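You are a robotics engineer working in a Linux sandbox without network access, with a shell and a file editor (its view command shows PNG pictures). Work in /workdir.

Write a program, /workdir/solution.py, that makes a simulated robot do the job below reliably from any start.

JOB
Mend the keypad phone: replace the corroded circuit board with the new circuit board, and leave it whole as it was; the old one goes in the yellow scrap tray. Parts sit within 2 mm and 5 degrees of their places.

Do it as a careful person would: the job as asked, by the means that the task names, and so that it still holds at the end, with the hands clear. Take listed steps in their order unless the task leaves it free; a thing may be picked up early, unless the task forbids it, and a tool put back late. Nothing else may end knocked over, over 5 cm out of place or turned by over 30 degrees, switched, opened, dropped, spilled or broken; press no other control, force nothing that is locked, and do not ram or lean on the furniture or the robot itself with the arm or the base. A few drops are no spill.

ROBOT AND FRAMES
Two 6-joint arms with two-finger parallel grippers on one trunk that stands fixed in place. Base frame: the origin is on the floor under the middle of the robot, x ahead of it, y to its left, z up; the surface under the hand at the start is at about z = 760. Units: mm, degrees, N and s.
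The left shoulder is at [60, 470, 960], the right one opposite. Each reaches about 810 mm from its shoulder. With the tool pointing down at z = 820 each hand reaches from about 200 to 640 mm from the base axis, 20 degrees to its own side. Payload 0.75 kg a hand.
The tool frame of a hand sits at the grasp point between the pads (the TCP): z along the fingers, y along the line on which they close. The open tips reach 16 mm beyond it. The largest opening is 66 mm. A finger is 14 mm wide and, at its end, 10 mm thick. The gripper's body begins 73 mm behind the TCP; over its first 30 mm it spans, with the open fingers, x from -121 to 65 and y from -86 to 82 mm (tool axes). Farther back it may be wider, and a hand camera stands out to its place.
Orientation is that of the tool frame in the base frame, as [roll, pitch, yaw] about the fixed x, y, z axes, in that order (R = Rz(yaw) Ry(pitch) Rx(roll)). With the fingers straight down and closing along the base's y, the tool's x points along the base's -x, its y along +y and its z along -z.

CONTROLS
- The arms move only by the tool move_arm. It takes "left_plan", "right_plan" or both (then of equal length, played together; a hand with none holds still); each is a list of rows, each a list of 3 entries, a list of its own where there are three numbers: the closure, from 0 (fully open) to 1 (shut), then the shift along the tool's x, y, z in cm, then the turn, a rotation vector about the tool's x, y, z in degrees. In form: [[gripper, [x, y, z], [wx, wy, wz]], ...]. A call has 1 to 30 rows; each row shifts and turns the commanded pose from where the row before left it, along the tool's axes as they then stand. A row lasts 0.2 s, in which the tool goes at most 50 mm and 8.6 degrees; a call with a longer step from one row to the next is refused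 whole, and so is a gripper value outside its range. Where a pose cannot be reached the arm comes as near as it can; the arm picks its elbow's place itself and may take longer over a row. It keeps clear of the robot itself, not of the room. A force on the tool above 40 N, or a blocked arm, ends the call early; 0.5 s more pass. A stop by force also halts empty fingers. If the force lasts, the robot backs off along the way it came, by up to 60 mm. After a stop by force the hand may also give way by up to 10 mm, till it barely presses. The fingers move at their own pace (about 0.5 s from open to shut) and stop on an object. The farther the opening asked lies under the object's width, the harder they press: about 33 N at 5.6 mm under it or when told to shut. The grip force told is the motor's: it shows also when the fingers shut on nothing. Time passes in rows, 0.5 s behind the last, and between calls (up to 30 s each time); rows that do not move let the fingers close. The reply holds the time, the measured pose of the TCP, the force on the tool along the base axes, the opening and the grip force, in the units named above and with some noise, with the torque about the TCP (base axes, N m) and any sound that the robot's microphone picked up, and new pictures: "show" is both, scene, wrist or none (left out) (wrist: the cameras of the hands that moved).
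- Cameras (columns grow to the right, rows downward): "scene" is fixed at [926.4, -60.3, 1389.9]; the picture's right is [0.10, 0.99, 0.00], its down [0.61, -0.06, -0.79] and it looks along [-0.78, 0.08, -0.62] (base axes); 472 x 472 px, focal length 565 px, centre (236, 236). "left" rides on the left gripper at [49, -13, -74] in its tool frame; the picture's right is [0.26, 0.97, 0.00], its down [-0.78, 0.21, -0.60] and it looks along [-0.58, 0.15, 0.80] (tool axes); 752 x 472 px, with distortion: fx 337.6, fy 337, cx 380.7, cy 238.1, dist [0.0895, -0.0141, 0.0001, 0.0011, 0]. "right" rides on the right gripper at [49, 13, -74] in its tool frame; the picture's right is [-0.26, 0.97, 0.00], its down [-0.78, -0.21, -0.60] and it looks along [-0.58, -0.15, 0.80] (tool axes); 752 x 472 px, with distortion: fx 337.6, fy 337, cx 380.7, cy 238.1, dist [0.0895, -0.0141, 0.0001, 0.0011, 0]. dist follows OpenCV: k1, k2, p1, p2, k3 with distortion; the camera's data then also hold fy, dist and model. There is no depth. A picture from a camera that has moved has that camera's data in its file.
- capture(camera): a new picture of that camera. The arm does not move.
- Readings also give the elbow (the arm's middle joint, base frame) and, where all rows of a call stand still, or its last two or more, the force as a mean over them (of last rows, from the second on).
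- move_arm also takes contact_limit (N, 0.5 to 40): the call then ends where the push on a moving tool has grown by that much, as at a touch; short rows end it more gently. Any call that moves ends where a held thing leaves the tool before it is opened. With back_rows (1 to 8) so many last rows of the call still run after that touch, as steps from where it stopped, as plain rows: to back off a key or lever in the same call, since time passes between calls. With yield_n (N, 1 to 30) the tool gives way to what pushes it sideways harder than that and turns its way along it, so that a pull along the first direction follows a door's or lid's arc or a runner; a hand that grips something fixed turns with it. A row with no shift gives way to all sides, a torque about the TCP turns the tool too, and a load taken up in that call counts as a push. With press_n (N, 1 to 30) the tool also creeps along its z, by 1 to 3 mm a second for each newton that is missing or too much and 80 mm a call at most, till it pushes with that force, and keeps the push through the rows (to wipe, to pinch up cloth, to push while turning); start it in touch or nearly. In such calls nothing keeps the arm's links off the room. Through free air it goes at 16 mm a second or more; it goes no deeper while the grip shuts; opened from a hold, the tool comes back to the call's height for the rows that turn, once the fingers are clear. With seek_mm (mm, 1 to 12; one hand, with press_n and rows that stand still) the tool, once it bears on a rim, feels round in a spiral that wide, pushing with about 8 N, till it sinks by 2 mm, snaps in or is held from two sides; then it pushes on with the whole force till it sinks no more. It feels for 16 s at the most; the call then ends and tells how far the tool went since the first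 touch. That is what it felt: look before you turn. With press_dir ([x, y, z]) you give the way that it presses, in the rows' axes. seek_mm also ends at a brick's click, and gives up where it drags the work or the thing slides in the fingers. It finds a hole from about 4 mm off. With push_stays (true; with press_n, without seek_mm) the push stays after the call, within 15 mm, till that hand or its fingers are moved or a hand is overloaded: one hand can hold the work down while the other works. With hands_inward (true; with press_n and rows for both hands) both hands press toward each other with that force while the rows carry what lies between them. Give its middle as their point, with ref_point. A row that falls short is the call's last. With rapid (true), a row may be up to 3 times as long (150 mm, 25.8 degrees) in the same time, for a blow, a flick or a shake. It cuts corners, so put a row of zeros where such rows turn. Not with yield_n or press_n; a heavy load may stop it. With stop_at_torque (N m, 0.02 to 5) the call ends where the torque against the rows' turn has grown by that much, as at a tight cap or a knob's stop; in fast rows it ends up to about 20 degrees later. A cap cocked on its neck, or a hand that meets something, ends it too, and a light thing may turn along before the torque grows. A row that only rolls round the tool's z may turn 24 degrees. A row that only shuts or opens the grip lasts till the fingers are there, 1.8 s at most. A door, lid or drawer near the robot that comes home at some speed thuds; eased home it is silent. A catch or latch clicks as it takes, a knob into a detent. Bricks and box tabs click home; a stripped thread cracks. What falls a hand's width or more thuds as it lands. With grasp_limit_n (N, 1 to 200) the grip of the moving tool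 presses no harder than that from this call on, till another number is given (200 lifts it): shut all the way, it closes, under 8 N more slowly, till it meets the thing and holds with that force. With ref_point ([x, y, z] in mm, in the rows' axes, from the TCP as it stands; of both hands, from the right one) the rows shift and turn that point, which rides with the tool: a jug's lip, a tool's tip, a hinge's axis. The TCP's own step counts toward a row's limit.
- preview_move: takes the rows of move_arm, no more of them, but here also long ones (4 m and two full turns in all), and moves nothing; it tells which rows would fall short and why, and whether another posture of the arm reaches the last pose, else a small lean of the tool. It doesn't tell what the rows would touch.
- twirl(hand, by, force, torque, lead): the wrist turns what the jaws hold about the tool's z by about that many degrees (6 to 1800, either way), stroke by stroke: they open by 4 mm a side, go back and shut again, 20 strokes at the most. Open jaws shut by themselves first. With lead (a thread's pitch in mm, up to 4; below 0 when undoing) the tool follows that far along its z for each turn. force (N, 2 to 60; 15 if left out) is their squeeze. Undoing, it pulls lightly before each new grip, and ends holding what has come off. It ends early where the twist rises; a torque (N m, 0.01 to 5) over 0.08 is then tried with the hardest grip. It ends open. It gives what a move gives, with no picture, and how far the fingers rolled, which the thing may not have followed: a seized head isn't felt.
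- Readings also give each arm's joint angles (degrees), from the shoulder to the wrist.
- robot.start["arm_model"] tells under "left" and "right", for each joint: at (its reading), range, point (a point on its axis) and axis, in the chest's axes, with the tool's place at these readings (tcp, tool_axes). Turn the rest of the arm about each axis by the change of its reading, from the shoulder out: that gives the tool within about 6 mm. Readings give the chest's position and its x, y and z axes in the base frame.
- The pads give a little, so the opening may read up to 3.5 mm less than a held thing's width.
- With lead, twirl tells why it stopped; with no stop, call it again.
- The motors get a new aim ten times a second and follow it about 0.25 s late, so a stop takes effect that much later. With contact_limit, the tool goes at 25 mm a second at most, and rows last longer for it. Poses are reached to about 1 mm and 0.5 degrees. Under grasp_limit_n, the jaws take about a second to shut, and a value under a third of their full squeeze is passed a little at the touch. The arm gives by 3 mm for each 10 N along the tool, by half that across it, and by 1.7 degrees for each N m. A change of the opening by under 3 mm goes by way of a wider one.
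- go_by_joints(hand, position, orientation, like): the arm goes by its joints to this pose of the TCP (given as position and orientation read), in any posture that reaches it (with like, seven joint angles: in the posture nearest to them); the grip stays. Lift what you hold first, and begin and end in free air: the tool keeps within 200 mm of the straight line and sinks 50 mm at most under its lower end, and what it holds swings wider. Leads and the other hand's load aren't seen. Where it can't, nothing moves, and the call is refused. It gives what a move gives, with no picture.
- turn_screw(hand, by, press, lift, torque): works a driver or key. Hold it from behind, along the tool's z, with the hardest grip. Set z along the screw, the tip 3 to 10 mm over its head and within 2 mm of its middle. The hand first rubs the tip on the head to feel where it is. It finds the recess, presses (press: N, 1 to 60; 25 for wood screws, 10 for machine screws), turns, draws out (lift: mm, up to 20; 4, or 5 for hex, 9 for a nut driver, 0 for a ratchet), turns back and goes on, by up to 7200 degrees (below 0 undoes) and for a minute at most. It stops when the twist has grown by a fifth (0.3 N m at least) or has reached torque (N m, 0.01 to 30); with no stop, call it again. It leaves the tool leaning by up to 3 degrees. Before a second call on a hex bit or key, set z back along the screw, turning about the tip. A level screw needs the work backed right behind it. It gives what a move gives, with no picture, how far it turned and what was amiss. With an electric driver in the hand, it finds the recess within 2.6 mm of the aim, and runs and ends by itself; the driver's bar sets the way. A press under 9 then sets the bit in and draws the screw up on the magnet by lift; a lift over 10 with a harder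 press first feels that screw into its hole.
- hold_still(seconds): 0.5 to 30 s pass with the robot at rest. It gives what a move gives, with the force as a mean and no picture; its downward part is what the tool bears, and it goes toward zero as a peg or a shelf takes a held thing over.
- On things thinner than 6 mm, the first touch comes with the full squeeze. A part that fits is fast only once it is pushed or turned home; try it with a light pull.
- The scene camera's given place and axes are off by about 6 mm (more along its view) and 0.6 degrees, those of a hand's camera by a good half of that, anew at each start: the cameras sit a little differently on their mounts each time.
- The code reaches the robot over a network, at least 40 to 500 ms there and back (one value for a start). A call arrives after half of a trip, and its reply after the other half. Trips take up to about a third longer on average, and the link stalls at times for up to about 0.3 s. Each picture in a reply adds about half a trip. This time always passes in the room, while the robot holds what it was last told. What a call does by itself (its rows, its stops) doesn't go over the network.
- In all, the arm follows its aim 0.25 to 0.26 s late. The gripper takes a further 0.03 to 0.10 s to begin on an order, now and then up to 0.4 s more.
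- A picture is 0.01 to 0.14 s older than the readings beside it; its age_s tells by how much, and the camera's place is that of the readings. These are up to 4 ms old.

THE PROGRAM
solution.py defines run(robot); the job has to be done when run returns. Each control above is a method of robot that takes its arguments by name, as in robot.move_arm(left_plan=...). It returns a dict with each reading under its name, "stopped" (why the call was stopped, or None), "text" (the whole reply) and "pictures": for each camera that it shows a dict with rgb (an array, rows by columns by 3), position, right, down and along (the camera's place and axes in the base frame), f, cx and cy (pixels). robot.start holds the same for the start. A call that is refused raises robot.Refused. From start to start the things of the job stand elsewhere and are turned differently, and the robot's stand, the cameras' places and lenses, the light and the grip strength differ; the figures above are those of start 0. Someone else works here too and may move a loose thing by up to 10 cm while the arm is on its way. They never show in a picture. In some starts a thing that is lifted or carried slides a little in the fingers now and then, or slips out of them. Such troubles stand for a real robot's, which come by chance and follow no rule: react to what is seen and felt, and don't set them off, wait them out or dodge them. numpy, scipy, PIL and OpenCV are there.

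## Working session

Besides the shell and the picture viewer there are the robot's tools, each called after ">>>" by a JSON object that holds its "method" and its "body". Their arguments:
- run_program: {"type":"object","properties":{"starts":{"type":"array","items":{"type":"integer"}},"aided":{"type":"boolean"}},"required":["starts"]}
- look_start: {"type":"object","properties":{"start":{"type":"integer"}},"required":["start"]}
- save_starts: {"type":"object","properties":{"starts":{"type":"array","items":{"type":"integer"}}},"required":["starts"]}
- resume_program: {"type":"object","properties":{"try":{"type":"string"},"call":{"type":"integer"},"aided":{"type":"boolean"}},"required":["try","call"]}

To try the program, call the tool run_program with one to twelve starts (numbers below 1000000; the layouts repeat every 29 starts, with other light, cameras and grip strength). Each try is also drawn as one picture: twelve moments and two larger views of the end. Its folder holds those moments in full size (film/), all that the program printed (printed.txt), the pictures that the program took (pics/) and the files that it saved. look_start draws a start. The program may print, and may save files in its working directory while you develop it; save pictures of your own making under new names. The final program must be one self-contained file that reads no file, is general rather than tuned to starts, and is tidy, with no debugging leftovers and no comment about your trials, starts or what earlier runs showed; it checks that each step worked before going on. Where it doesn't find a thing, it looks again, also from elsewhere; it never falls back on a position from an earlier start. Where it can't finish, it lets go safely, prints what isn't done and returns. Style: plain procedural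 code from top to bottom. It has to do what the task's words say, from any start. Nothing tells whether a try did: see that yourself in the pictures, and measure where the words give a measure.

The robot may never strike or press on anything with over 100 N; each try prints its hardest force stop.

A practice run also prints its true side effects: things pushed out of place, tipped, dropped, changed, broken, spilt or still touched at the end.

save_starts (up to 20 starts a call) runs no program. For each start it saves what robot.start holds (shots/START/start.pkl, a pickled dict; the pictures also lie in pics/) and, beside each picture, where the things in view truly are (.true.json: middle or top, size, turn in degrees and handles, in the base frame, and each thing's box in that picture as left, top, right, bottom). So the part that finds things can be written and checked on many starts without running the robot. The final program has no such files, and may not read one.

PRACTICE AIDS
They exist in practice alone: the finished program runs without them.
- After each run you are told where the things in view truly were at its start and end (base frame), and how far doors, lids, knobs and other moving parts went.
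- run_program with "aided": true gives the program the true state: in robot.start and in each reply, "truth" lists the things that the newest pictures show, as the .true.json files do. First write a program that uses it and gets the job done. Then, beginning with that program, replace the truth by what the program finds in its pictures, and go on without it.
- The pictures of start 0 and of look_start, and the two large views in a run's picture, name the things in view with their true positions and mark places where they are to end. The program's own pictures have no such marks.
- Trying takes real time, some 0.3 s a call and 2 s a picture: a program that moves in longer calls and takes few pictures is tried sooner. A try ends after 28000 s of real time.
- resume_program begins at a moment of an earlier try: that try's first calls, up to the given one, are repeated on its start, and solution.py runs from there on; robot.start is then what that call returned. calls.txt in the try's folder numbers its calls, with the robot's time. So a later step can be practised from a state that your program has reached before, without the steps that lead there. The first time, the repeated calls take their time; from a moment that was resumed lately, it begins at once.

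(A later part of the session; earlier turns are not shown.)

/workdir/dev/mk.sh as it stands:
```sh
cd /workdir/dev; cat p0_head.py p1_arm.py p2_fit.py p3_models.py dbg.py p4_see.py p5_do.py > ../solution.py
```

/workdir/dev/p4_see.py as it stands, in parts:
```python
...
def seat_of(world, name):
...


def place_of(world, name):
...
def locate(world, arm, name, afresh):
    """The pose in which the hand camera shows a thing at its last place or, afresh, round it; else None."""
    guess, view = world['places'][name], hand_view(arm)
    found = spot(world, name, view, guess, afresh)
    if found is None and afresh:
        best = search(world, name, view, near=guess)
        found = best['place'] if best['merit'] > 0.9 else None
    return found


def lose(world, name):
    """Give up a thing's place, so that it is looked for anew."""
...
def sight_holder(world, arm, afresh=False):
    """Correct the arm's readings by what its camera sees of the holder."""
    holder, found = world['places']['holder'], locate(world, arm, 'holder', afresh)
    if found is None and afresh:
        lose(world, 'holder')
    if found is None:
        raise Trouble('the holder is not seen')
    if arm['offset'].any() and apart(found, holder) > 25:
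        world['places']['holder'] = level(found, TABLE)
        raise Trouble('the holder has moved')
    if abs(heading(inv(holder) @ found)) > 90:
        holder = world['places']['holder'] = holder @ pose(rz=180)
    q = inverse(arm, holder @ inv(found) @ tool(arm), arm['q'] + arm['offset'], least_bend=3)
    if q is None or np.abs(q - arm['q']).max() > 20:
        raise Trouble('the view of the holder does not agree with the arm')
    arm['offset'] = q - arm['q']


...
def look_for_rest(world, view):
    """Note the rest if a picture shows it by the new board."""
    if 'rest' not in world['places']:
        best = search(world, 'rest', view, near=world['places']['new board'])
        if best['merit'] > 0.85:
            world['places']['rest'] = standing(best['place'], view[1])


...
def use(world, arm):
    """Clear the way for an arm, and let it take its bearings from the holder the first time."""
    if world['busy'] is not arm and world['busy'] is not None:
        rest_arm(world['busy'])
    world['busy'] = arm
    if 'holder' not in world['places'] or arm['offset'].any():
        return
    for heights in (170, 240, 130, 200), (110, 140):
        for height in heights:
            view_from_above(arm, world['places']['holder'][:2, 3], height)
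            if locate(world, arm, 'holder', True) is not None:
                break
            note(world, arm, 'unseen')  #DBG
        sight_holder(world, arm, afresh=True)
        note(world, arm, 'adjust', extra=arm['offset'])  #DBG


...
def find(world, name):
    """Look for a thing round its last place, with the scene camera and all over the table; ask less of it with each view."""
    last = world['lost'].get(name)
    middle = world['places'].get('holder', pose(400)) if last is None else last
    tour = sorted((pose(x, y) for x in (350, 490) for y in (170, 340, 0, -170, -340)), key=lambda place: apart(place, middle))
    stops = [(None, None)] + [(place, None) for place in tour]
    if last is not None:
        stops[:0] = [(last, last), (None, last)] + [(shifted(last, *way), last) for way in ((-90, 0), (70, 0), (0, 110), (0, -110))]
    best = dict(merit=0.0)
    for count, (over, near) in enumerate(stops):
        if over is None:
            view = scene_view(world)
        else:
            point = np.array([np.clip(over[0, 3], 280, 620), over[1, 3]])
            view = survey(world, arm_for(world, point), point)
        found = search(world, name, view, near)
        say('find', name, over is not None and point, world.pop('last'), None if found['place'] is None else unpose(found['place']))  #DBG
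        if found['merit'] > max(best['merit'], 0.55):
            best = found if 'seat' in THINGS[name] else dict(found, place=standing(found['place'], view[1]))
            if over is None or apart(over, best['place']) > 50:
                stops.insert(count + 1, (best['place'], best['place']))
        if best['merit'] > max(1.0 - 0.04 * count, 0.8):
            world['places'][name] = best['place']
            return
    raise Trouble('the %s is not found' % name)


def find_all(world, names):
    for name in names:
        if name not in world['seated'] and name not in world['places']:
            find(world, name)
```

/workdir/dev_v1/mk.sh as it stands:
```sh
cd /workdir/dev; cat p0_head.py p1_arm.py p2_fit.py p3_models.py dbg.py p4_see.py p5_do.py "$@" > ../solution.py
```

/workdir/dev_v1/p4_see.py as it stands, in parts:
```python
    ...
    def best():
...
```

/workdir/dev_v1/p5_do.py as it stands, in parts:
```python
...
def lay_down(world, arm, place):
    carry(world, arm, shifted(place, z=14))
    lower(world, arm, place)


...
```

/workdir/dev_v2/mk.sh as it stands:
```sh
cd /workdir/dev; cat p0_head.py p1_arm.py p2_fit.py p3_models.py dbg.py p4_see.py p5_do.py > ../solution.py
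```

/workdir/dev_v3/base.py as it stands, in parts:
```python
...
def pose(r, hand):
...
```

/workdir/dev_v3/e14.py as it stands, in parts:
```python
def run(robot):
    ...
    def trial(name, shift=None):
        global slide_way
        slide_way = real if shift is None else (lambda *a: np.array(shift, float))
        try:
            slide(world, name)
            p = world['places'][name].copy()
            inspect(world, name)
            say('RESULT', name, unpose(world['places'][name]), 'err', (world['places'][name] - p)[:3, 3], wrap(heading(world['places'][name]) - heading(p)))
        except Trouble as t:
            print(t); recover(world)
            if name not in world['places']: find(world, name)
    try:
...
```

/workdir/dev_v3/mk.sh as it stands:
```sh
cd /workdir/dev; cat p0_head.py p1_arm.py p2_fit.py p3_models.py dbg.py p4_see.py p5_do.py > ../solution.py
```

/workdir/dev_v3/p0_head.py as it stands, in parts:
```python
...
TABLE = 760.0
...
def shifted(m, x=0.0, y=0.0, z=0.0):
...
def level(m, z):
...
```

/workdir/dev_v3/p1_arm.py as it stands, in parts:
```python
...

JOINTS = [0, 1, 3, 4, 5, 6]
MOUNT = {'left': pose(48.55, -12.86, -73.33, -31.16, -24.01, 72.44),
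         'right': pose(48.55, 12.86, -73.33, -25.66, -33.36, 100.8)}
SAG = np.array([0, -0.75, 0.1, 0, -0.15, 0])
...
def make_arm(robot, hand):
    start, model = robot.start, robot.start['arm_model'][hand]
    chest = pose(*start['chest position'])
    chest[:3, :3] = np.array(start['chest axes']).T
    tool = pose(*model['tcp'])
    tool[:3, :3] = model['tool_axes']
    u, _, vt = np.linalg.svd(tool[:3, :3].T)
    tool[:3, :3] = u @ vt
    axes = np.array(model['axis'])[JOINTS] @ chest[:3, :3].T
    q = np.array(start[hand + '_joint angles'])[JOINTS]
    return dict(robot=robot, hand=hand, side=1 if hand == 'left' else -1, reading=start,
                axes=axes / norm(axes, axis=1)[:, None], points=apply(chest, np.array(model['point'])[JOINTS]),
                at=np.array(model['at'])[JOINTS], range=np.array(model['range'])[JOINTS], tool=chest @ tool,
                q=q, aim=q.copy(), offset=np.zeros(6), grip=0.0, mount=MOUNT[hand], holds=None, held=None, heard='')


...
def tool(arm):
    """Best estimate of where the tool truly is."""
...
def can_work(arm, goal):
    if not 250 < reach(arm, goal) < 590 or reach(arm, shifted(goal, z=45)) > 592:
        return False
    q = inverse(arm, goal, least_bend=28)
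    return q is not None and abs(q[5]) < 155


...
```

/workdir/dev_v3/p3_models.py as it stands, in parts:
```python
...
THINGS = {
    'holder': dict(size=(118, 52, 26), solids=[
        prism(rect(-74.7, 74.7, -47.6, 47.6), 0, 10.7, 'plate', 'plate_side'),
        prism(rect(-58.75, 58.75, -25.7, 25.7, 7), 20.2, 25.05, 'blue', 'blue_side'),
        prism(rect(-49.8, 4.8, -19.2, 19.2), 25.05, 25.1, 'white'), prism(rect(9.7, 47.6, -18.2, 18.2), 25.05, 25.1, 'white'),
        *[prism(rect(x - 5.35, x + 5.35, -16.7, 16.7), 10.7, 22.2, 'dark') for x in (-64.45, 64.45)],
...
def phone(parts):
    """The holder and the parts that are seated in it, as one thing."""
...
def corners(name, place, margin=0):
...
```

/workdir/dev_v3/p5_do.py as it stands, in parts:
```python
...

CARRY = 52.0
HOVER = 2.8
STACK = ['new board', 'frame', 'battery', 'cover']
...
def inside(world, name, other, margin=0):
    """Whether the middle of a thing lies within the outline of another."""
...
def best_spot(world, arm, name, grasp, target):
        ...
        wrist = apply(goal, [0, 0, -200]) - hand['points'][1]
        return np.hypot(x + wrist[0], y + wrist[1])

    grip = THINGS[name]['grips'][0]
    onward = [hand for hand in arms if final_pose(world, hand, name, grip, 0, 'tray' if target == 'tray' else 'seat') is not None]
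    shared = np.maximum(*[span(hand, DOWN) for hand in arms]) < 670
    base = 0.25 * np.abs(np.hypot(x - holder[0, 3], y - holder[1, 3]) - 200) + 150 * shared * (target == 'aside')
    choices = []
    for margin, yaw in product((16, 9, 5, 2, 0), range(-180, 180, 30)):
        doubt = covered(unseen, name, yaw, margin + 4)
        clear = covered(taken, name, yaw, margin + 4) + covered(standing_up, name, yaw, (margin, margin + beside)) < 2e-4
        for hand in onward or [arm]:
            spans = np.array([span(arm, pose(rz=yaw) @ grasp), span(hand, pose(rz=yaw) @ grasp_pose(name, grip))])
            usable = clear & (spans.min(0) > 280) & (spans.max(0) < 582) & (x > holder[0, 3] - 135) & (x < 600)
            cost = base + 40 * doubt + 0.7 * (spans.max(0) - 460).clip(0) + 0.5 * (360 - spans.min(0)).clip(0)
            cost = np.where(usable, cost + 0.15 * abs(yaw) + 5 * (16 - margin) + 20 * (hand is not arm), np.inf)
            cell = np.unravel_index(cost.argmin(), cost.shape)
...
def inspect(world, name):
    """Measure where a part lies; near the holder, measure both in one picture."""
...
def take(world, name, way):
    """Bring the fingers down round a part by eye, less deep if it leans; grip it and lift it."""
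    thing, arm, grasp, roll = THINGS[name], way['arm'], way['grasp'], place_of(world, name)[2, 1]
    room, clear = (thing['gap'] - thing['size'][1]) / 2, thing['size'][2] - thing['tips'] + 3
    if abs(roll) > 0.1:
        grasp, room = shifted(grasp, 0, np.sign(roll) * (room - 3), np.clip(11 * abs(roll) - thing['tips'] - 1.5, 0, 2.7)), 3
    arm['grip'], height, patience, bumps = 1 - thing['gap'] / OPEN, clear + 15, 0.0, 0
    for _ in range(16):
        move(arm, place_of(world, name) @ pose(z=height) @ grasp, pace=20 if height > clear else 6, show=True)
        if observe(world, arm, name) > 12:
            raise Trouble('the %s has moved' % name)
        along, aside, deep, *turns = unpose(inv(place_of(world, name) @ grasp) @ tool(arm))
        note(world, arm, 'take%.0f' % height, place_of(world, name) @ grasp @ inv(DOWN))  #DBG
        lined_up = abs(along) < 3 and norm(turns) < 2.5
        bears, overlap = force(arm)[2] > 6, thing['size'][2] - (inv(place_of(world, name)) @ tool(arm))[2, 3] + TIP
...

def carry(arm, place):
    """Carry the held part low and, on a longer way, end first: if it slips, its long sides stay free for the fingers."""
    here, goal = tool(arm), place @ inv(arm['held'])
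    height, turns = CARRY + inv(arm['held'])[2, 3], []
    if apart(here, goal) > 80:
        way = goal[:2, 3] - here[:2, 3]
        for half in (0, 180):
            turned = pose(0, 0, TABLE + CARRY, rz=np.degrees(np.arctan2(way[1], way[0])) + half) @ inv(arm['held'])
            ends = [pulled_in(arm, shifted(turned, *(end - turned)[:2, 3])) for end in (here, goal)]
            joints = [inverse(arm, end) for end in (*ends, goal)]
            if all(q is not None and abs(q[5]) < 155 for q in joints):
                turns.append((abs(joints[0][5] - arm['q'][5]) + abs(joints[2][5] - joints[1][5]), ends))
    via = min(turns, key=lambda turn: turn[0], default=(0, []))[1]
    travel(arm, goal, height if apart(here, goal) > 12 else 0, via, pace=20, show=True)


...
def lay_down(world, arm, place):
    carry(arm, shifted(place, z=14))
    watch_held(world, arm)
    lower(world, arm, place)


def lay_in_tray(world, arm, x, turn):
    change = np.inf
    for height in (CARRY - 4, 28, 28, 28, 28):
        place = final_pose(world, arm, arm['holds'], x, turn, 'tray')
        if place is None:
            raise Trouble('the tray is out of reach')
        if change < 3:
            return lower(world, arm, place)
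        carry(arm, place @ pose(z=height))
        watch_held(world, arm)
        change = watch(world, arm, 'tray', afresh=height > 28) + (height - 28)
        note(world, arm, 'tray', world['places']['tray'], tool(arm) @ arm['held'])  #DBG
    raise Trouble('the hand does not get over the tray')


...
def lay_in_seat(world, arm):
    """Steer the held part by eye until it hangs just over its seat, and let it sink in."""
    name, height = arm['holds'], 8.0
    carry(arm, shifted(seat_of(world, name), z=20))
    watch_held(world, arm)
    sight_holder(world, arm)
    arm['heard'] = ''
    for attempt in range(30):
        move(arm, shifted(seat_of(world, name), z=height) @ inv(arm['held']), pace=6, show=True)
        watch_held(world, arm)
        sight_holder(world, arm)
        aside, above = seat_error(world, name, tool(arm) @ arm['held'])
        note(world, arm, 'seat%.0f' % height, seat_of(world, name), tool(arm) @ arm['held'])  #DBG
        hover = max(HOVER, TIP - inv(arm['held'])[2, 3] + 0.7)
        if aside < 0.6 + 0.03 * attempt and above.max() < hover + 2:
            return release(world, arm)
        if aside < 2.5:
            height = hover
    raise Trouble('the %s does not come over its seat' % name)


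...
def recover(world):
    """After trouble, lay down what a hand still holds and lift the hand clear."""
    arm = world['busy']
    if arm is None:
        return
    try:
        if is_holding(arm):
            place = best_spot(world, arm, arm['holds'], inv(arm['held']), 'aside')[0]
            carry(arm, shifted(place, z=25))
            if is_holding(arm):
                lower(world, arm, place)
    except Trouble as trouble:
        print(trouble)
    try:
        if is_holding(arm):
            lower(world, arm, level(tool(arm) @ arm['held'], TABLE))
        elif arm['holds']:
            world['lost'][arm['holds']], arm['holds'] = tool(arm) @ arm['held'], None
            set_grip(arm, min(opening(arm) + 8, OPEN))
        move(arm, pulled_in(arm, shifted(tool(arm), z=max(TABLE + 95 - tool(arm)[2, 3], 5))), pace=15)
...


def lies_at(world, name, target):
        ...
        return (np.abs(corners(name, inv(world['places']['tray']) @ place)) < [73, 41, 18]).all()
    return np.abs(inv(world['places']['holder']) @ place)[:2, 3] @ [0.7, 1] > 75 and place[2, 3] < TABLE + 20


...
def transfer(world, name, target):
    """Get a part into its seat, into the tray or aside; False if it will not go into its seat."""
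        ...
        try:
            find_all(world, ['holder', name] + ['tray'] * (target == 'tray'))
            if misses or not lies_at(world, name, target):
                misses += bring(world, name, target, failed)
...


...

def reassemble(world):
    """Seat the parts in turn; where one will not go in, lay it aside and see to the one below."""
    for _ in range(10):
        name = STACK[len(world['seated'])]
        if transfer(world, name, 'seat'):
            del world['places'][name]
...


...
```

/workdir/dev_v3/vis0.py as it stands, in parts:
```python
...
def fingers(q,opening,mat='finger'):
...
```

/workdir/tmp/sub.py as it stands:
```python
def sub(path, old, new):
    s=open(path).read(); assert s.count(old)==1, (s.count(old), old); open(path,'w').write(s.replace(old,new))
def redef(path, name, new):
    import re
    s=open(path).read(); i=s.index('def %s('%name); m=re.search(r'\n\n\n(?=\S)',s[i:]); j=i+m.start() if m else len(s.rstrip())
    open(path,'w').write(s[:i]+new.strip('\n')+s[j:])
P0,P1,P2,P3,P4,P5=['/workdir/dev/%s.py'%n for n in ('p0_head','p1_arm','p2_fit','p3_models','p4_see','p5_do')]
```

```bash
cd /workdir; cat > tmp/ed.py <<'EOF'
exec(open('/workdir/tmp/sub.py').read())
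sub(P1,"return q is not None and abs(q[5]) < 155","return q is not None and abs(q[5]) < WRIST")
sub(P1,"JOINTS = [0, 1, 3, 4, 5, 6]\n","JOINTS = [0, 1, 3, 4, 5, 6]\nWRIST = 165\n")
sub(P1,"holds=None, held=None, heard='')","holds=None, held=None, heard='',\n                has_bearings=False)")
sub(P5,"all(q is not None and abs(q[5]) < 155 for q in joints)","all(q is not None and abs(q[5]) < WRIST for q in joints)")
sub(P5,"range(-180, 180, 30)","range(-180, 180, 15)")
sub(P4,"""    if found is None and afresh:
        lose(world, 'holder')
""","""    arm['has_bearings'] = False
    if found is None and afresh:
        lose(world, 'holder')
""")
sub(P4,"    arm['offset'] = q - arm['q']\n","    arm['offset'], arm['has_bearings'] = q - arm['q'], True\n")
sub(P4,'''and let it take its bearings from the holder the first time."""''','''and let it take its bearings from the holder if it has none."""''')
sub(P4,"if 'holder' not in world['places'] or arm['offset'].any():","if 'holder' not in world['places'] or arm['has_bearings']:")
sub(P4,"best['merit'] > max(1.0 - 0.04 * count, 0.8)","best['merit'] > max(1.02 - 0.015 * count, 0.88)")
sub(P4,"found = best['place'] if best['merit'] > 0.9 else None","found = best['place'] if best['merit'] > 0.95 else None")
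sub(P4,"if best['merit'] > 0.85:","if best['merit'] > 0.9:")
sub(P4,"if found['merit'] > max(best['merit'], 0.55):","if found['merit'] > max(best['merit'], 0.65):")
# carry height
sub(P5,"CARRY = 52.0\n","CLEARANCE = 22.0\n")
sub(P5,'''def carry(arm, place):
    """Carry the held part low and, on a longer way, end first: if it slips, its long sides stay free for the fingers."""
    here, goal = tool(arm), place @ inv(arm['held'])
    height, turns = CARRY + inv(arm['held'])[2, 3], []''','''def over_phone(world):
    """The height over the table at which a carried part clears the phone."""
    return phone(world['seated'])['size'][2] + CLEARANCE


def carry(world, arm, place):
    """Carry the held part low and, on a longer way, end first: if it falls, its long sides stay free for the fingers."""
    here, goal = tool(arm), place @ inv(arm['held'])
    height, turns = over_phone(world) + inv(arm['held'])[2, 3], []''')
sub(P5,"turned = pose(0, 0, TABLE + CARRY, rz=","turned = pose(0, 0, TABLE + over_phone(world), rz=")
sub(P5,"    carry(arm, shifted(place, z=14))","    carry(world, arm, shifted(place, z=14))")
sub(P5,"for height in (CARRY - 4, 28, 28, 28, 28):","for height in (44, 28, 28, 28, 28):")
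sub(P5,"carry(arm, place @ pose(z=height))","carry(world, arm, place @ pose(z=height))")
sub(P5,"    carry(arm, shifted(seat_of(world, name), z=20))","    carry(world, arm, level(seat_of(world, name), TABLE + over_phone(world)))")
sub(P5,"            carry(arm, shifted(place, z=25))","            carry(world, arm, shifted(place, z=25))")
# take depth
sub(P5,'''    thing, arm, grasp, roll = THINGS[name], way['arm'], way['grasp'], place_of(world, name)[2, 1]
    room, clear = (thing['gap'] - thing['size'][1]) / 2, thing['size'][2] - thing['tips'] + 3
    if abs(roll) > 0.1:
        grasp, room = shifted(grasp, 0, np.sign(roll) * (room - 3), np.clip(11 * abs(roll) - thing['tips'] - 1.5, 0, 2.7)), 3
''','''    thing, arm, roll = THINGS[name], way['arm'], place_of(world, name)[2, 1]
    room, shift = (thing['gap'] - thing['size'][1]) / 2, 0.0
    tips = thing['tips'] if inside(world, name, 'holder') else min(thing['tips'], 0.3)
    if abs(roll) > 0.1:
        room, shift, tips = 3, np.sign(roll) * (room - 3), np.clip(11 * abs(roll) - 1.5, tips, thing['tips'] + 2.7)
    grasp, clear = shifted(way['grasp'], 0, shift, tips - thing['tips']), thing['size'][2] - tips + 3
''')
sub(P5,"""    return np.abs(inv(world['places']['holder']) @ place)[:2, 3] @ [0.7, 1] > 75 and place[2, 3] < TABLE + 20""",
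"""    clear = np.abs(inv(world['places']['holder']) @ place)[:2, 3] @ [0.7, 1] > 75 and not inside(world, name, 'tray', 20)
    return clear and corners(name, place)[:, 2].max() < TABLE + 20""")
sub(P5,"""            find_all(world, ['holder', name] + ['tray'] * (target == 'tray'))
""","""            find_all(world, ['holder'] + ['tray'] * (target == 'tray'))
            if place_of(world, name) is None:
                find(world, name)
                inspect(world, name)
""")
sub(P4,"        if name not in world['seated'] and name not in world['places']:","        if name not in world['places']:")
sub(P5,"""        reassemble(world)
        to_do.pop(0)
""","""        reassemble(world)
        to_do[:] = ['keep the old board in the tray']
        transfer(world, 'old board', 'tray')
        to_do.pop(0)
""")
EOF
python tmp/ed.py; grep -n CARRY dev/p*.py; sh dev/mk.sh; python -c "import solution"
```

```text
(no output)
```

>>> {"method": "run_program", "body": {"starts": [28,38,39,41,42,43,44,45]}}

```text
start 28: the program ran to its end; ended at 605 s after 174 calls; force stops 0; side effects: none; picture: runs/035_start28/film.png
truly, at the start (base frame, mm): new circuit board middle [333.0, 112.0, 772.0], turned -141.0 degrees; inner frame middle [350.0, -50.0, 792.0], turned -90.0 degrees; blue back cover middle [350.0, -50.0, 798.0], turned -90.0 degrees; yellow scrap tray top [350.0, -215.0, 764.0], turned -90.0 degrees; yellow scrap tray middle [350.0, -215.0, 771.0], turned -90.0 degrees; board rest middle [291.0, 95.0, 765.0], turned -59.0 degrees; charging plug middle [423.0, -380.0, 763.0], turned -90.0 degrees; keypad phone holder middle [350.0, -50.0, 774.0], turned -90.0 degrees; phone with a flat battery middle [550.0, -310.0, 764.0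], turned 90.0 degrees; spare battery middle [565.0, -240.0, 763.0], turned -90.0 degrees; spare battery middle [565.0, -175.0, 763.0], turned -90.0 degrees; charging cable middle [391.0, -463.0, 763.0]; spare battery middle [565.0, -110.0, 763.0], turned -90.0 degrees
truly, at the end (base frame, mm): new circuit board middle [350.0, -49.0, 789.0], turned -90.0 degrees; inner frame middle [350.0, -49.0, 792.0], turned -91.0 degrees; blue back cover middle [350.0, -49.0, 798.0], turned -90.0 degrees; corroded circuit board middle [351.0, -210.0, 767.0], turned -90.0 degrees; yellow scrap tray top [350.0, -214.0, 764.0], turned -90.0 degrees; yellow scrap tray middle [350.0, -214.0, 771.0], turned -90.0 degrees; charging plug middle [423.0, -380.0, 763.0], turned -90.0 degrees; charging cable middle [391.0, -463.0, 763.0]; board rest middle [290.0, 94.0, 765.0], turned -59.0 degrees; phone with a flat battery middle [550.0, -310.0, 764.0], turned 90.0 degrees; keypad phone holder middle [350.0, -49.0, 774.0], turned -90.0 degrees; spare battery middle [565.0, -240.0, 763.0], turned -90.0 degrees; spare battery middle [565.0, -175.0, 763.0], turned -90.0 degrees; bench charger middle [490.0, -610.0, 777.0], turned -90.0 degrees; spare battery middle [565.0, -110.0, 763.0], turned -90.0 degrees; warming plate key middle [610.0, -540.0, 788.0], slid to -0.0 (shut 0.0, open 2.0)
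truly, parts that move: warming plate key slides from 0 (shut) to 2 (open) mm: -0 at the start, -0 to -0 on the way, -0 at the end
The phone is mended and the old board is in the tray.

start 38: the program ran to its end; ended at 684 s after 214 calls; force stops 0; side effects: none; picture: runs/035_start38/film.png
truly, at the start (base frame, mm): new circuit board middle [375.0, 188.0, 763.0], turned 92.0 degrees; inner frame middle [450.0, -50.0, 792.0], turned -90.0 degrees; blue back cover middle [450.0, -50.0, 798.0], turned -90.0 degrees; yellow scrap tray top [450.0, -215.0, 764.0], turned -90.0 degrees; board rest middle [450.0, 95.0, 765.0], turned -90.0 degrees; keypad phone holder middle [450.0, -50.0, 774.0], turned -90.0 degrees; yellow scrap tray middle [450.0, -215.0, 771.0], turned -90.0 degrees; spare battery middle [665.0, -110.0, 763.0], turned -90.0 degrees; spare battery middle [665.0, -175.0, 763.0], turned -90.0 degrees; charging cable middle [491.0, -463.0, 763.0]
truly, at the end (base frame, mm): new circuit board middle [450.0, -50.0, 789.0], turned -90.0 degrees; inner frame middle [450.0, -50.0, 792.0], turned -90.0 degrees; blue back cover middle [450.0, -50.0, 798.0], turned -90.0 degrees; corroded circuit board middle [449.0, -216.0, 767.0], turned -90.0 degrees; yellow scrap tray top [448.0, -218.0, 764.0], turned -90.0 degrees; yellow scrap tray middle [448.0, -218.0, 771.0], turned -90.0 degrees; charging plug middle [523.0, -380.0, 763.0], turned -90.0 degrees; charging cable middle [491.0, -463.0, 763.0]; board rest middle [450.0, 95.0, 765.0], turned -90.0 degrees; keypad phone holder middle [450.0, -50.0, 774.0], turned -90.0 degrees; phone with a flat battery middle [650.0, -310.0, 764.0], turned 90.0 degrees
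truly, parts that move: warming plate key slides from 0 (shut) to 2 (open) mm: -0 at the start, -0 to -0 on the way, -0 at the end
the fingers missed the cover
the right hand was stopped: stopped in row 10 (right hand): the held thing left the tool; the commanded pose is now the measured one
The phone is mended and the old board is in the tray.

start 39: the program ran to its end; ended at 591 s after 169 calls; force stops 0; side effects: none; picture: runs/035_start39/film.png
truly, at the start (base frame, mm): new circuit board middle [375.0, 186.0, 767.0], turned -149.0 degrees; inner frame middle [350.0, 50.0, 792.0], turned -90.0 degrees; blue back cover middle [350.0, 50.0, 798.0], turned -90.0 degrees; yellow scrap tray top [350.0, -115.0, 764.0], turned -90.0 degrees; board rest middle [440.0, 202.0, 765.0], turned -102.0 degrees; yellow scrap tray middle [350.0, -115.0, 771.0], turned -90.0 degrees; keypad phone holder middle [350.0, 50.0, 774.0], turned -90.0 degrees; finger cot box middle [690.0, 394.0, 778.0], turned -61.0 degrees; charging plug middle [423.0, -280.0, 763.0], turned -90.0 degrees; spare parts box middle [690.0, 508.0, 793.0], turned -90.0 degrees; rubber band middle [734.0, 244.0, 761.0]; wrapped spare parts middle [693.0, 510.0, 779.0], turned -88.0 degrees; charging cable middle [391.0, -363.0, 763.0]; phone with a flat battery middle [550.0, -210.0, 764.0], turned 90.0 degrees; spare battery middle [565.0, -140.0, 763.0], turned -90.0 degrees; spare battery middle [565.0, -75.0, 763.0], turned -90.0 degrees
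truly, at the end (base frame, mm): inner frame middle [350.0, 50.0, 792.0], turned -90.0 degrees; blue back cover middle [350.0, 50.0, 798.0], turned -90.0 degrees; corroded circuit board middle [351.0, -113.0, 767.0], turned -92.0 degrees; yellow scrap tray top [350.0, -114.0, 764.0], turned -90.0 degrees; charging cable middle [391.0, -363.0, 763.0]; charging plug middle [423.0, -280.0, 763.0], turned -90.0 degrees; board rest middle [434.0, 205.0, 765.0], turned -102.0 degrees; yellow scrap tray middle [350.0, -114.0, 771.0], turned -90.0 degrees; bench charger middle [490.0, -510.0, 777.0], turned -90.0 degrees; phone with a flat battery middle [550.0, -210.0, 764.0], turned 90.0 degrees; keypad phone holder middle [350.0, 50.0, 774.0], turned -90.0 degrees; warming plate key middle [610.0, -440.0, 788.0], slid to -0.0 (shut 0.0, open 2.0); spare battery middle [565.0, -140.0, 763.0], turned -90.0 degrees; screen warming plate middle [680.0, -370.0, 797.0], turned -90.0 degrees; spare battery middle [565.0, -75.0, 763.0], turned -90.0 degrees
truly, parts that move: warming plate key slides from 0 (shut) to 2 (open) mm: -0 at the start, -0 to -0 on the way, -0 at the end; short tweezers leg turns from 0 (shut) to 3 (open) degrees: -0 at the start, -0 to -0 on the way, -0 at the end
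the left hand was stopped: stopped in row 26 (left hand): the held thing left the tool; the commanded pose is now the measured one
The phone is mended and the old board is in the tray.

start 41: the program ran to its end; ended at 607 s after 191 calls; force stops 0; side effects: none; picture: runs/035_start41/film.png
truly, at the start (base frame, mm): new circuit board middle [398.0, 184.0, 772.0], turned -126.0 degrees; inner frame middle [350.0, 50.0, 792.0], turned -90.0 degrees; blue back cover middle [350.0, 50.0, 798.0], turned -90.0 degrees; yellow scrap tray top [350.0, -115.0, 764.0], turned -90.0 degrees; yellow scrap tray middle [350.0, -115.0, 771.0], turned -90.0 degrees; board rest middle [354.0, 213.0, 765.0], turned -108.0 degrees; keypad phone holder middle [350.0, 50.0, 774.0], turned -90.0 degrees; charging plug middle [423.0, -280.0, 763.0], turned -90.0 degrees; charging cable middle [391.0, -363.0, 763.0]; spare battery middle [565.0, -75.0, 763.0], turned -90.0 degrees; spare battery middle [565.0, -140.0, 763.0], turned -90.0 degrees; phone with a flat battery middle [550.0, -210.0, 764.0], turned 90.0 degrees; spare battery middle [565.0, -10.0, 763.0], turned -90.0 degrees
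truly, at the end (base frame, mm): inner frame middle [350.0, 50.0, 792.0], turned -90.0 degrees; blue back cover middle [350.0, 50.0, 798.0], turned -90.0 degrees; corroded circuit board middle [350.0, -114.0, 766.0], turned -90.0 degrees; yellow scrap tray top [350.0, -115.0, 764.0], turned -90.0 degrees; charging cable middle [391.0, -363.0, 763.0]; board rest middle [354.0, 213.0, 765.0], turned -108.0 degrees; charging plug middle [423.0, -280.0, 763.0], turned -90.0 degrees; yellow scrap tray middle [350.0, -115.0, 771.0], turned -90.0 degrees; bench charger middle [490.0, -510.0, 777.0], turned -90.0 degrees; keypad phone holder middle [350.0, 50.0, 774.0], turned -90.0 degrees; phone with a flat battery middle [550.0, -210.0, 764.0], turned 90.0 degrees; warming plate key middle [610.0, -440.0, 788.0], slid to -0.0 (shut 0.0, open 2.0); spare battery middle [565.0, -140.0, 763.0], turned -90.0 degrees; screen warming plate middle [680.0, -370.0, 797.0], turned -90.0 degrees
truly, parts that move: warming plate key slides from 0 (shut) to 2 (open) mm: -0 at the start, -0 to -0 on the way, -0 at the end; short tweezers leg turns from 0 (shut) to 3 (open) degrees: -0 at the start, -0 to -0 on the way, -0 at the end
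The phone is mended and the old board is in the tray.

start 42: the program ran to its end; ended at 766 s after 206 calls; force stops 0; side effects: none; picture: runs/035_start42/film.png
truly, at the start (base frame, mm): new circuit board middle [460.0, 101.0, 774.0], turned -98.0 degrees; inner frame middle [350.0, 0.0, 792.0], turned -90.0 degrees; blue back cover middle [350.0, 0.0, 798.0], turned -90.0 degrees; yellow scrap tray top [350.0, -165.0, 764.0], turned -90.0 degrees; board rest middle [430.0, 106.0, 765.0], turned -87.0 degrees; keypad phone holder middle [350.0, 0.0, 774.0], turned -90.0 degrees; yellow scrap tray middle [350.0, -165.0, 771.0], turned -90.0 degrees; charging plug middle [423.0, -330.0, 763.0], turned -90.0 degrees; spare battery middle [565.0, -190.0, 763.0], turned -90.0 degrees; spare battery middle [565.0, -125.0, 763.0], turned -90.0 degrees; phone with a flat battery middle [550.0, -260.0, 764.0], turned 90.0 degrees; charging cable middle [391.0, -413.0, 763.0]; spare battery middle [565.0, -60.0, 763.0], turned -90.0 degrees
truly, at the end (base frame, mm): new circuit board middle [350.0, -1.0, 789.0], turned -90.0 degrees; inner frame middle [350.0, -1.0, 792.0], turned -90.0 degrees; blue back cover middle [350.0, -1.0, 798.0], turned -90.0 degrees; corroded circuit board middle [350.0, -166.0, 767.0], turned -90.0 degrees; yellow scrap tray top [350.0, -165.0, 764.0], turned -90.0 degrees; charging plug middle [423.0, -330.0, 763.0], turned -90.0 degrees; charging cable middle [391.0, -413.0, 763.0]; yellow scrap tray middle [350.0, -165.0, 771.0], turned -90.0 degrees; board rest middle [430.0, 106.0, 765.0], turned -87.0 degrees; phone with a flat battery middle [550.0, -260.0, 764.0], turned 90.0 degrees; spare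 battery middle [565.0, -190.0, 763.0], turned -90.0 degrees; keypad phone holder middle [350.0, -1.0, 774.0], turned -90.0 degrees; warming plate key middle [610.0, -490.0, 788.0], slid to -0.0 (shut 0.0, open 2.0); spare battery middle [565.0, -125.0, 763.0], turned -90.0 degrees
truly, parts that move: warming plate key slides from 0 (shut) to 2 (open) mm: -0 at the start, -0 to -0 on the way, -0 at the end
the right hand was stopped: stopped in row 8 (right hand): the held thing left the tool; the commanded pose is now the measured one
the old board is not where it was
The phone is mended and the old board is in the tray.

start 43: the program ran to its end; ended at 664 s after 198 calls; force stops 0; side effects: none; picture: runs/035_start43/film.png
truly, at the start (base frame, mm): new circuit board middle [374.0, 152.0, 763.0], turned -62.0 degrees; inner frame middle [450.0, -50.0, 792.0], turned -90.0 degrees; blue back cover middle [450.0, -50.0, 798.0], turned -90.0 degrees; yellow scrap tray top [450.0, -215.0, 764.0], turned -90.0 degrees; board rest middle [450.0, 95.0, 765.0], turned -90.0 degrees; keypad phone holder middle [450.0, -50.0, 774.0], turned -90.0 degrees; yellow scrap tray middle [450.0, -215.0, 771.0], turned -90.0 degrees; charging plug middle [523.0, -380.0, 763.0], turned -90.0 degrees; spare battery middle [665.0, -110.0, 763.0], turned -90.0 degrees
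truly, at the end (base frame, mm): new circuit board middle [450.0, -50.0, 789.0], turned -90.0 degrees; inner frame middle [450.0, -50.0, 792.0], turned -90.0 degrees; blue back cover middle [450.0, -50.0, 798.0], turned -90.0 degrees; corroded circuit board middle [447.0, -217.0, 767.0], turned -89.0 degrees; yellow scrap tray top [450.0, -215.0, 764.0], turned -90.0 degrees; yellow scrap tray middle [450.0, -215.0, 771.0], turned -90.0 degrees; charging cable middle [491.0, -463.0, 763.0]; charging plug middle [523.0, -380.0, 763.0], turned -90.0 degrees; board rest middle [450.0, 95.0, 765.0], turned -90.0 degrees; keypad phone holder middle [450.0, -50.0, 774.0], turned -90.0 degrees; phone with a flat battery middle [650.0, -310.0, 764.0], turned 90.0 degrees
truly, parts that move: warming plate key slides from 0 (shut) to 2 (open) mm: -0 at the start, -0 to -0 on the way, -0 at the end
the right hand was stopped: stopped in row 21 (right hand): the held thing left the tool; the commanded pose is now the measured one
the right hand was stopped: stopped in row 9 (right hand): the held thing left the tool; the commanded pose is now the measured one
The phone is mended and the old board is in the tray.

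start 44: the program ran to its end; ended at 556 s after 162 calls; force stops 0; side effects: none; picture: runs/035_start44/film.png
truly, at the start (base frame, mm): new circuit board middle [486.0, 156.0, 765.0], turned -84.0 degrees; inner frame middle [400.0, 50.0, 792.0], turned -90.0 degrees; blue back cover middle [400.0, 50.0, 798.0], turned -90.0 degrees; yellow scrap tray top [400.0, -115.0, 764.0], turned -90.0 degrees; yellow scrap tray middle [400.0, -115.0, 771.0], turned -90.0 degrees; keypad phone holder middle [400.0, 50.0, 774.0], turned -90.0 degrees; board rest middle [390.0, 184.0, 765.0], turned -79.0 degrees; charging plug middle [473.0, -280.0, 763.0], turned -90.0 degrees; spare battery middle [615.0, -75.0, 763.0], turned -90.0 degrees
truly, at the end (base frame, mm): inner frame middle [400.0, 50.0, 792.0], turned -90.0 degrees; blue back cover middle [400.0, 50.0, 798.0], turned -90.0 degrees; corroded circuit board middle [399.0, -113.0, 767.0], turned -90.0 degrees; yellow scrap tray top [400.0, -115.0, 764.0], turned -90.0 degrees; charging cable middle [441.0, -363.0, 763.0]; board rest middle [390.0, 184.0, 765.0], turned -79.0 degrees; charging plug middle [473.0, -280.0, 763.0], turned -90.0 degrees; yellow scrap tray middle [400.0, -115.0, 771.0], turned -90.0 degrees; keypad phone holder middle [400.0, 50.0, 774.0], turned -90.0 degrees; bench charger middle [540.0, -510.0, 777.0], turned -90.0 degrees; phone with a flat battery middle [600.0, -210.0, 764.0], turned 90.0 degrees
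truly, parts that move: short tweezers leg turns from 0 (shut) to 3 (open) degrees: -0 at the start, -0 to -0 on the way, -0 at the end
The phone is mended and the old board is in the tray.

start 45: the program ran to its end; ended at 1828 s after 290 calls; force stops 0; side effects: wk holder was pushed out of place; picture: runs/035_start45/film.png
truly, at the start (base frame, mm): new circuit board middle [436.0, 197.0, 770.0], turned 12.0 degrees; inner frame middle [450.0, 50.0, 792.0], turned -90.0 degrees; blue back cover middle [450.0, 50.0, 798.0], turned -90.0 degrees; yellow scrap tray top [450.0, -115.0, 764.0], turned -90.0 degrees; yellow scrap tray middle [450.0, -115.0, 771.0], turned -90.0 degrees; keypad phone holder middle [450.0, 50.0, 774.0], turned -90.0 degrees; board rest middle [492.0, 196.0, 765.0], turned -66.0 degrees; charging plug middle [523.0, -280.0, 763.0], turned -90.0 degrees; charging cable middle [491.0, -363.0, 763.0]; spare battery middle [665.0, -75.0, 763.0], turned -90.0 degrees; spare battery middle [665.0, -140.0, 763.0], turned -90.0 degrees; phone with a flat battery middle [650.0, -210.0, 764.0], turned 90.0 degrees; spare battery middle [665.0, -10.0, 763.0], turned -90.0 degrees
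truly, at the end (base frame, mm): keypad phone battery middle [431.0, -33.0, 797.0], turned -94.0 degrees; inner frame middle [447.0, -35.0, 792.0], turned -94.0 degrees; corroded circuit board middle [446.0, -124.0, 767.0], turned -93.0 degrees; yellow scrap tray top [448.0, -126.0, 764.0], turned -94.0 degrees; charging cable middle [491.0, -363.0, 763.0]; charging plug middle [523.0, -280.0, 763.0], turned -90.0 degrees; board rest middle [492.0, 196.0, 765.0], turned -66.0 degrees; yellow scrap tray middle [448.0, -126.0, 771.0], turned -94.0 degrees; bench charger middle [590.0, -510.0, 777.0], turned -90.0 degrees; keypad phone holder middle [447.0, -35.0, 774.0], turned -94.0 degrees
the left hand was stopped: stopped in row 12 (left hand): the held thing left the tool; the commanded pose is now the measured one
the cover has slipped
the holder is not seen
the holder has moved
no bare place is seen for the cover
no bare place is seen for the cover
no bare place is seen for the cover
no bare place is seen for the cover
no bare place is seen for the cover
no bare place is seen for the cover
no bare place is seen for the cover
no bare place is seen for the cover
no bare place is seen for the cover
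no bare place is seen for the cover
no bare place is seen for the cover
the cover could not be moved to its place
Not done: fit the new board and close the phone
```

```bash
cd /workdir; grep -n "" runs/035_start45/trace.txt | sed -n '100,150p' | cut -c1-190; grep -B8 -A4 "!!! the fing" runs/035_start38/trace.txt | cut -c1-170
```

```text
100: 77  420 l seat3  [ 1.4  0.3  2.4  0.2 -0.3  0.1] F [ 4. -3. -1.] o 38.8   new 0.82/0.83 hol 0.87/0.82 
101: 78  422 l seat3  [-0.7 -0.4  2.1  0.   0.2  0.1] F [0. 1. 0.] o 38.8   new 0.77/0.83 hol 0.87/0.82 
102: 79  428 l look   [-33.2  -1.3  60.5  -0.1   1.   -0.1] F [ 0. -2.  0.] o 47.9   new 0.90/0.83 new board moved 4 slope 1.0
103: 80  428 l check  [ 0.1 -0.1 -1.2 -0.1 -1.1  0.1] F [ 0. -2.  0.] o 47.9   hol 0.92/0.86 new board 0.1 [-0.1 -0.2 -2.2 -2.2]
104:PLAN frame seat left -18 0 direct 0.0 short 0.0
105: 81  433 l look   [-39.7  -1.   84.8  -0.9  -1.5  -0.1] F [-1. -1.  0.] o 62.8   fra 0.95/0.83 frame moved 3 slope 1.3
106: 82  435 l take25 [-0.6 -1.8 24.6 -0.2  0.5  0. ] F [ 0.  1. -1.] o 62.8   fra 0.94/0.82 
107: 83  438 l take0  [-0.2 -2.   1.1 -0.1  0.4  0.1] F [1. 0. 0.] o 62.8   fra 0.91/0.76 
108: 84  439 l take0  [-0.1 -1.7  1.1  0.   0.3  0.2] F [ 1. -1. -1.] o 62.8   fra 0.92/0.77 
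109: 85  441 l grip   [433.3 410.8 777.6  -0.6   0.3   0. ] F [3. 0. 1.] o 50.9   
110: 86  444 l lift   [432.6 410.8 793.5  -0.7   0.2   0. ] F [-1.  0.  0.] o 50.9   fra 0.92/0.77 [-0.2 -0.   1.   0.1  0.  -0.4]
111: 87  458 l seat8  [ 1.7  0.4  6.7  0.3 -0.1  0.3] F [ 3. -3.  0.] o 50.9   fra 0.86/0.78 hol 0.82/0.89 fra 0.93/0.77 hol 0.88/0.81 
112: 88  460 l seat3  [ 1.3  0.3  3.   0.2 -0.2  0.2] F [ 1.  0. -1.] o 50.9   fra 0.92/0.77 hol 0.89/0.79 
113: 89  462 l seat3  [-0.1  0.3  1.   0.   0.1 -0.1] F [ 1. -2.  0.] o 50.9   fra 0.91/0.80 hol 0.90/0.81 
114: 90  468 l look   [-35.7  -1.   53.8   0.2  -0.2   0.1] F [ 2. -2.  0.] o 63.0   fra 0.94/0.84 frame moved 1 slope 0.4
115: 91  468 l check  [-0.4  0.1  1.5 -0.2  0.2 -0.2] F [ 2. -2.  0.] o 63.0   hol 0.95/0.86 frame 0.5 [1.4 1.2 1.6 1.7]
116:    heard: snap 474
117: 92  475 l press  [-0.8 -0.9 -2.   0.1  0.2 -0.1] F [-3.  4.  0.] o 26.1 stopped in row 1 (  
118: 93  482 l press  [ 0.5  1.1 -2.7  0.4  0.   0.1] F [-4.  3.  1.] o 26.1 stopped in row 7 (  
119: 94  490 l press  [-1.3 -0.5 -2.7  0.2  0.3  0.2] F [0. 0. 3.] o 26.4 stopped in row 7 (  
120: 95  494 l look   [-35.8   0.7  59.2  -0.2  -0.5   0. ] F [ 2. -1.  0.] o 63.2   fra 0.91/0.80 frame moved 1 slope 0.3
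121: 96  494 l check  [-0.3 -0.2  0.3  0.   0.3 -0.1] F [ 2. -1.  0.] o 63.2   hol 0.94/0.87 frame 0.3 [0.  0.  0.7 0.7]
122:PLAN battery seat left 0 0 direct 0.0 short 0.0
123: 97  498 l look   [-19.   -2.   89.3  -0.3  -0.3  -0.1] F [ 0.  1. -1.] o 50.1   bat 0.88/0.95 battery moved 4 slope 0.2
124: 98  500 l take25 [-0.6 -0.1 28.3 -0.2 -0.1 -0.1] F [-2.  1.  0.] o 50.1   bat 0.91/0.94 
125: 99  503 l take0  [ 2.1 -1.1  0.6 -0.2 -0.1 -0.1] F [ 0. -1.  0.] o 50.1   bat 0.92/0.92 
126:100  504 l grip   [354.3 234.5 778.8  -0.2   0.1   0.2] F [ 1. -1.  0.] o 39.1   
127:101  507 l lift   [353.8 235.1 793.7  -0.2   0.4   0.2] F [0. 0. 0.] o 39.1   bat 0.91/0.89 [ 2.3  0.1  0.7 -0.3 -0.1 -0.1]
128:102  519 l seat8  [-0.8  1.3  2.   0.5  0.3  0. ] F [-4.  4. -1.] o 39.1   bat 0.83/0.83 hol 0.90/0.88 bat 0.90/0.85 hol 0.88/0.81 
129:103  521 l seat3  [ 0.1  0.  -0.2  0.   0.2  0.1] F [ 0.  1. -1.] o 39.1   bat 0.91/0.85 hol 0.90/0.87 
130:104  526 l look   [-20.9   0.8  56.5  -0.1   0.1  -0.6] F [ 1. -1.  0.] o 49.8   bat 0.90/0.89 battery moved 1 slope 0.3
131:105  526 l check  [ 0.6 -0.1  0.   0.  -0.3  0.3] F [ 1. -1.  0.] o 49.8   hol 0.93/0.86 battery 0.6 [ 0.2  0.2 -0.1 -0.1]
132:PLAN cover seat left -18 0 direct 0.0 short 0.0
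133:106  534 l look   [-34.4   2.1  84.8   0.2  -0.8  -0.4] F [ 1.  0. -1.] o 64.2   cov 0.94/0.93 cover moved 3 slope 0.7
134:107  537 l take26 [-0.2  0.2 26.9  0.5  0.5 -0.1] F [ 1. -1. -1.] o 64.2   cov 0.93/0.90 
135:108  540 l take0  [ 1.2 -0.2 -0.5  0.   0.   0. ] F [-1.  1. -1.] o 64.2   cov 0.93/0.81 
136:109  541 l grip   [ 467.1  325.3  778.1    0.    -0.5 -179.7] F [0. 0. 0.] o 52.2   
137:110  544 l lift   [ 466.8  325.2  794.3    0.1   -0.7 -179.6] F [-1.  1.  0.] o 52.2   cov 0.92/0.82 [ 1.1  0.1 -0.6  0.2  0.1 -0.2]
138:!!! the cover has slipped
139:111  576 l lower  [-0.1 -4.   4.1 -0.9 -0.3 -0.2] F [-2.  1.  2.] o 52.4 stopped in row 12   cov 0.20/0.32 
140:112  578 l lower  [-0.1 -4.   4.1 -0.9 -0.3 -0.2] F [-1. -1.  4.] o 52.4 stopped in row 3 (  
141:113  579 l lower  [-0.8 -3.4  3.4 -0.8 -0.1 -0.3] F [-1.  0.  1.] o 52.4 stopped in row 2 (  
142:PLAN cover seat left -18 0 direct 0.0 short 0.0
143:114  586 l look   [-32.4  -0.7  89.6  -0.8  -1.1  -0.2] F [1. 0. 0.] o 64.4   cov 0.94/0.90 cover moved 7 slope 1.4
144:115  589 l take26 [-2.3 -0.9 24.4  0.   0.9 -0.1] F [-2.  1.  0.] o 64.4   cov 0.94/0.85 
145:116  592 l take0  [-0.6 -0.2 -0.7  0.4  0.6  0.3] F [1. 0. 0.] o 64.4   cov 0.93/0.79 
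146:117  593 l grip   [424.1 411.6 777.1   1.    1.   -0.1] F [1. 0. 0.] o 52.3   
147:118  596 l lift   [422.6 412.2 791.8   1.1   1.3   0. ] F [-2.  1. -1.] o 52.3   cov 0.93/0.79 [-1.1  0.1 -1.2  0.5  0.3 -0.3]
148:!!! the holder is not seen
149:119  630 l lower  [ 0.7 -3.3  0.5 -0.8 -0.2 -0.3] F [-1.  1. -1.] o 52.3 stopped in row 13   cov 0.80/0.72 hol 0.38/0.57 
150:PLAN cover seat left -18 0 direct 0.0 short 0.0
  2   57 r survey [ 258.3 -238.1 1003.5    0.3   -0.4   49.4] F [2. 2. 1.] o 66.0   
  3   65 r survey [ 339.3 -353.  1001.5    0.1   -0.2   23.1] F [ 0.  0. -1.] o 66.0   
  4   74 r look   [-36.8  -1.   81.2  -0.8  -0.1   0. ] F [1. 0. 1.] o 66.0   hol 0.95/0.81 cover moved 0 slope 0.0
  5   78 r take24 [-2.9 -3.6 19.5 -0.2  0.2  0. ] F [-2.  0.  0.] o 66.0   hol 0.94/0.80 
  6   80 r take9  [-0.4 -1.3  5.7 -0.2  0.3 -0.1] F [4. 4. 0.] o 66.0   hol 0.94/0.81 
  7   82 r take0  [ 0.3 -1.  -2.4 -0.1  0.2 -0.1] F [-1. -1.  0.] o 66.0   hol 0.95/0.80 
  8   84 r take0  [ 1.5  0.5  1.6  0.   0.  -0.1] F [-3. -2.  0.] o 66.0   hol 0.93/0.76 
  9   86 r grip   [430.1 -54.1 818.4   0.1  -0.2  -0.4] F [-2. -2.  0.] o 0.0   
!!! the fingers missed the cover
 10   92 r survey [ 391.6  -96.1 1000.5    0.     0.    48.2] F [1. 1. 0.] o 66.0   
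find cover [429.1 -56.5]  cov m0.93 0.89/0.65 [428.9 -57.8 790.8   0.1   1.6   0.5]
find cover False  cov m0.87 0.80/0.80 [395.3 -62.4 762.   -1.7   4.8  -0.5]
 11  104 r survey [ 309.1 -101.8 1002.3    0.    -0.4   56.1] F [1. 3. 0.] o 66.0   
```

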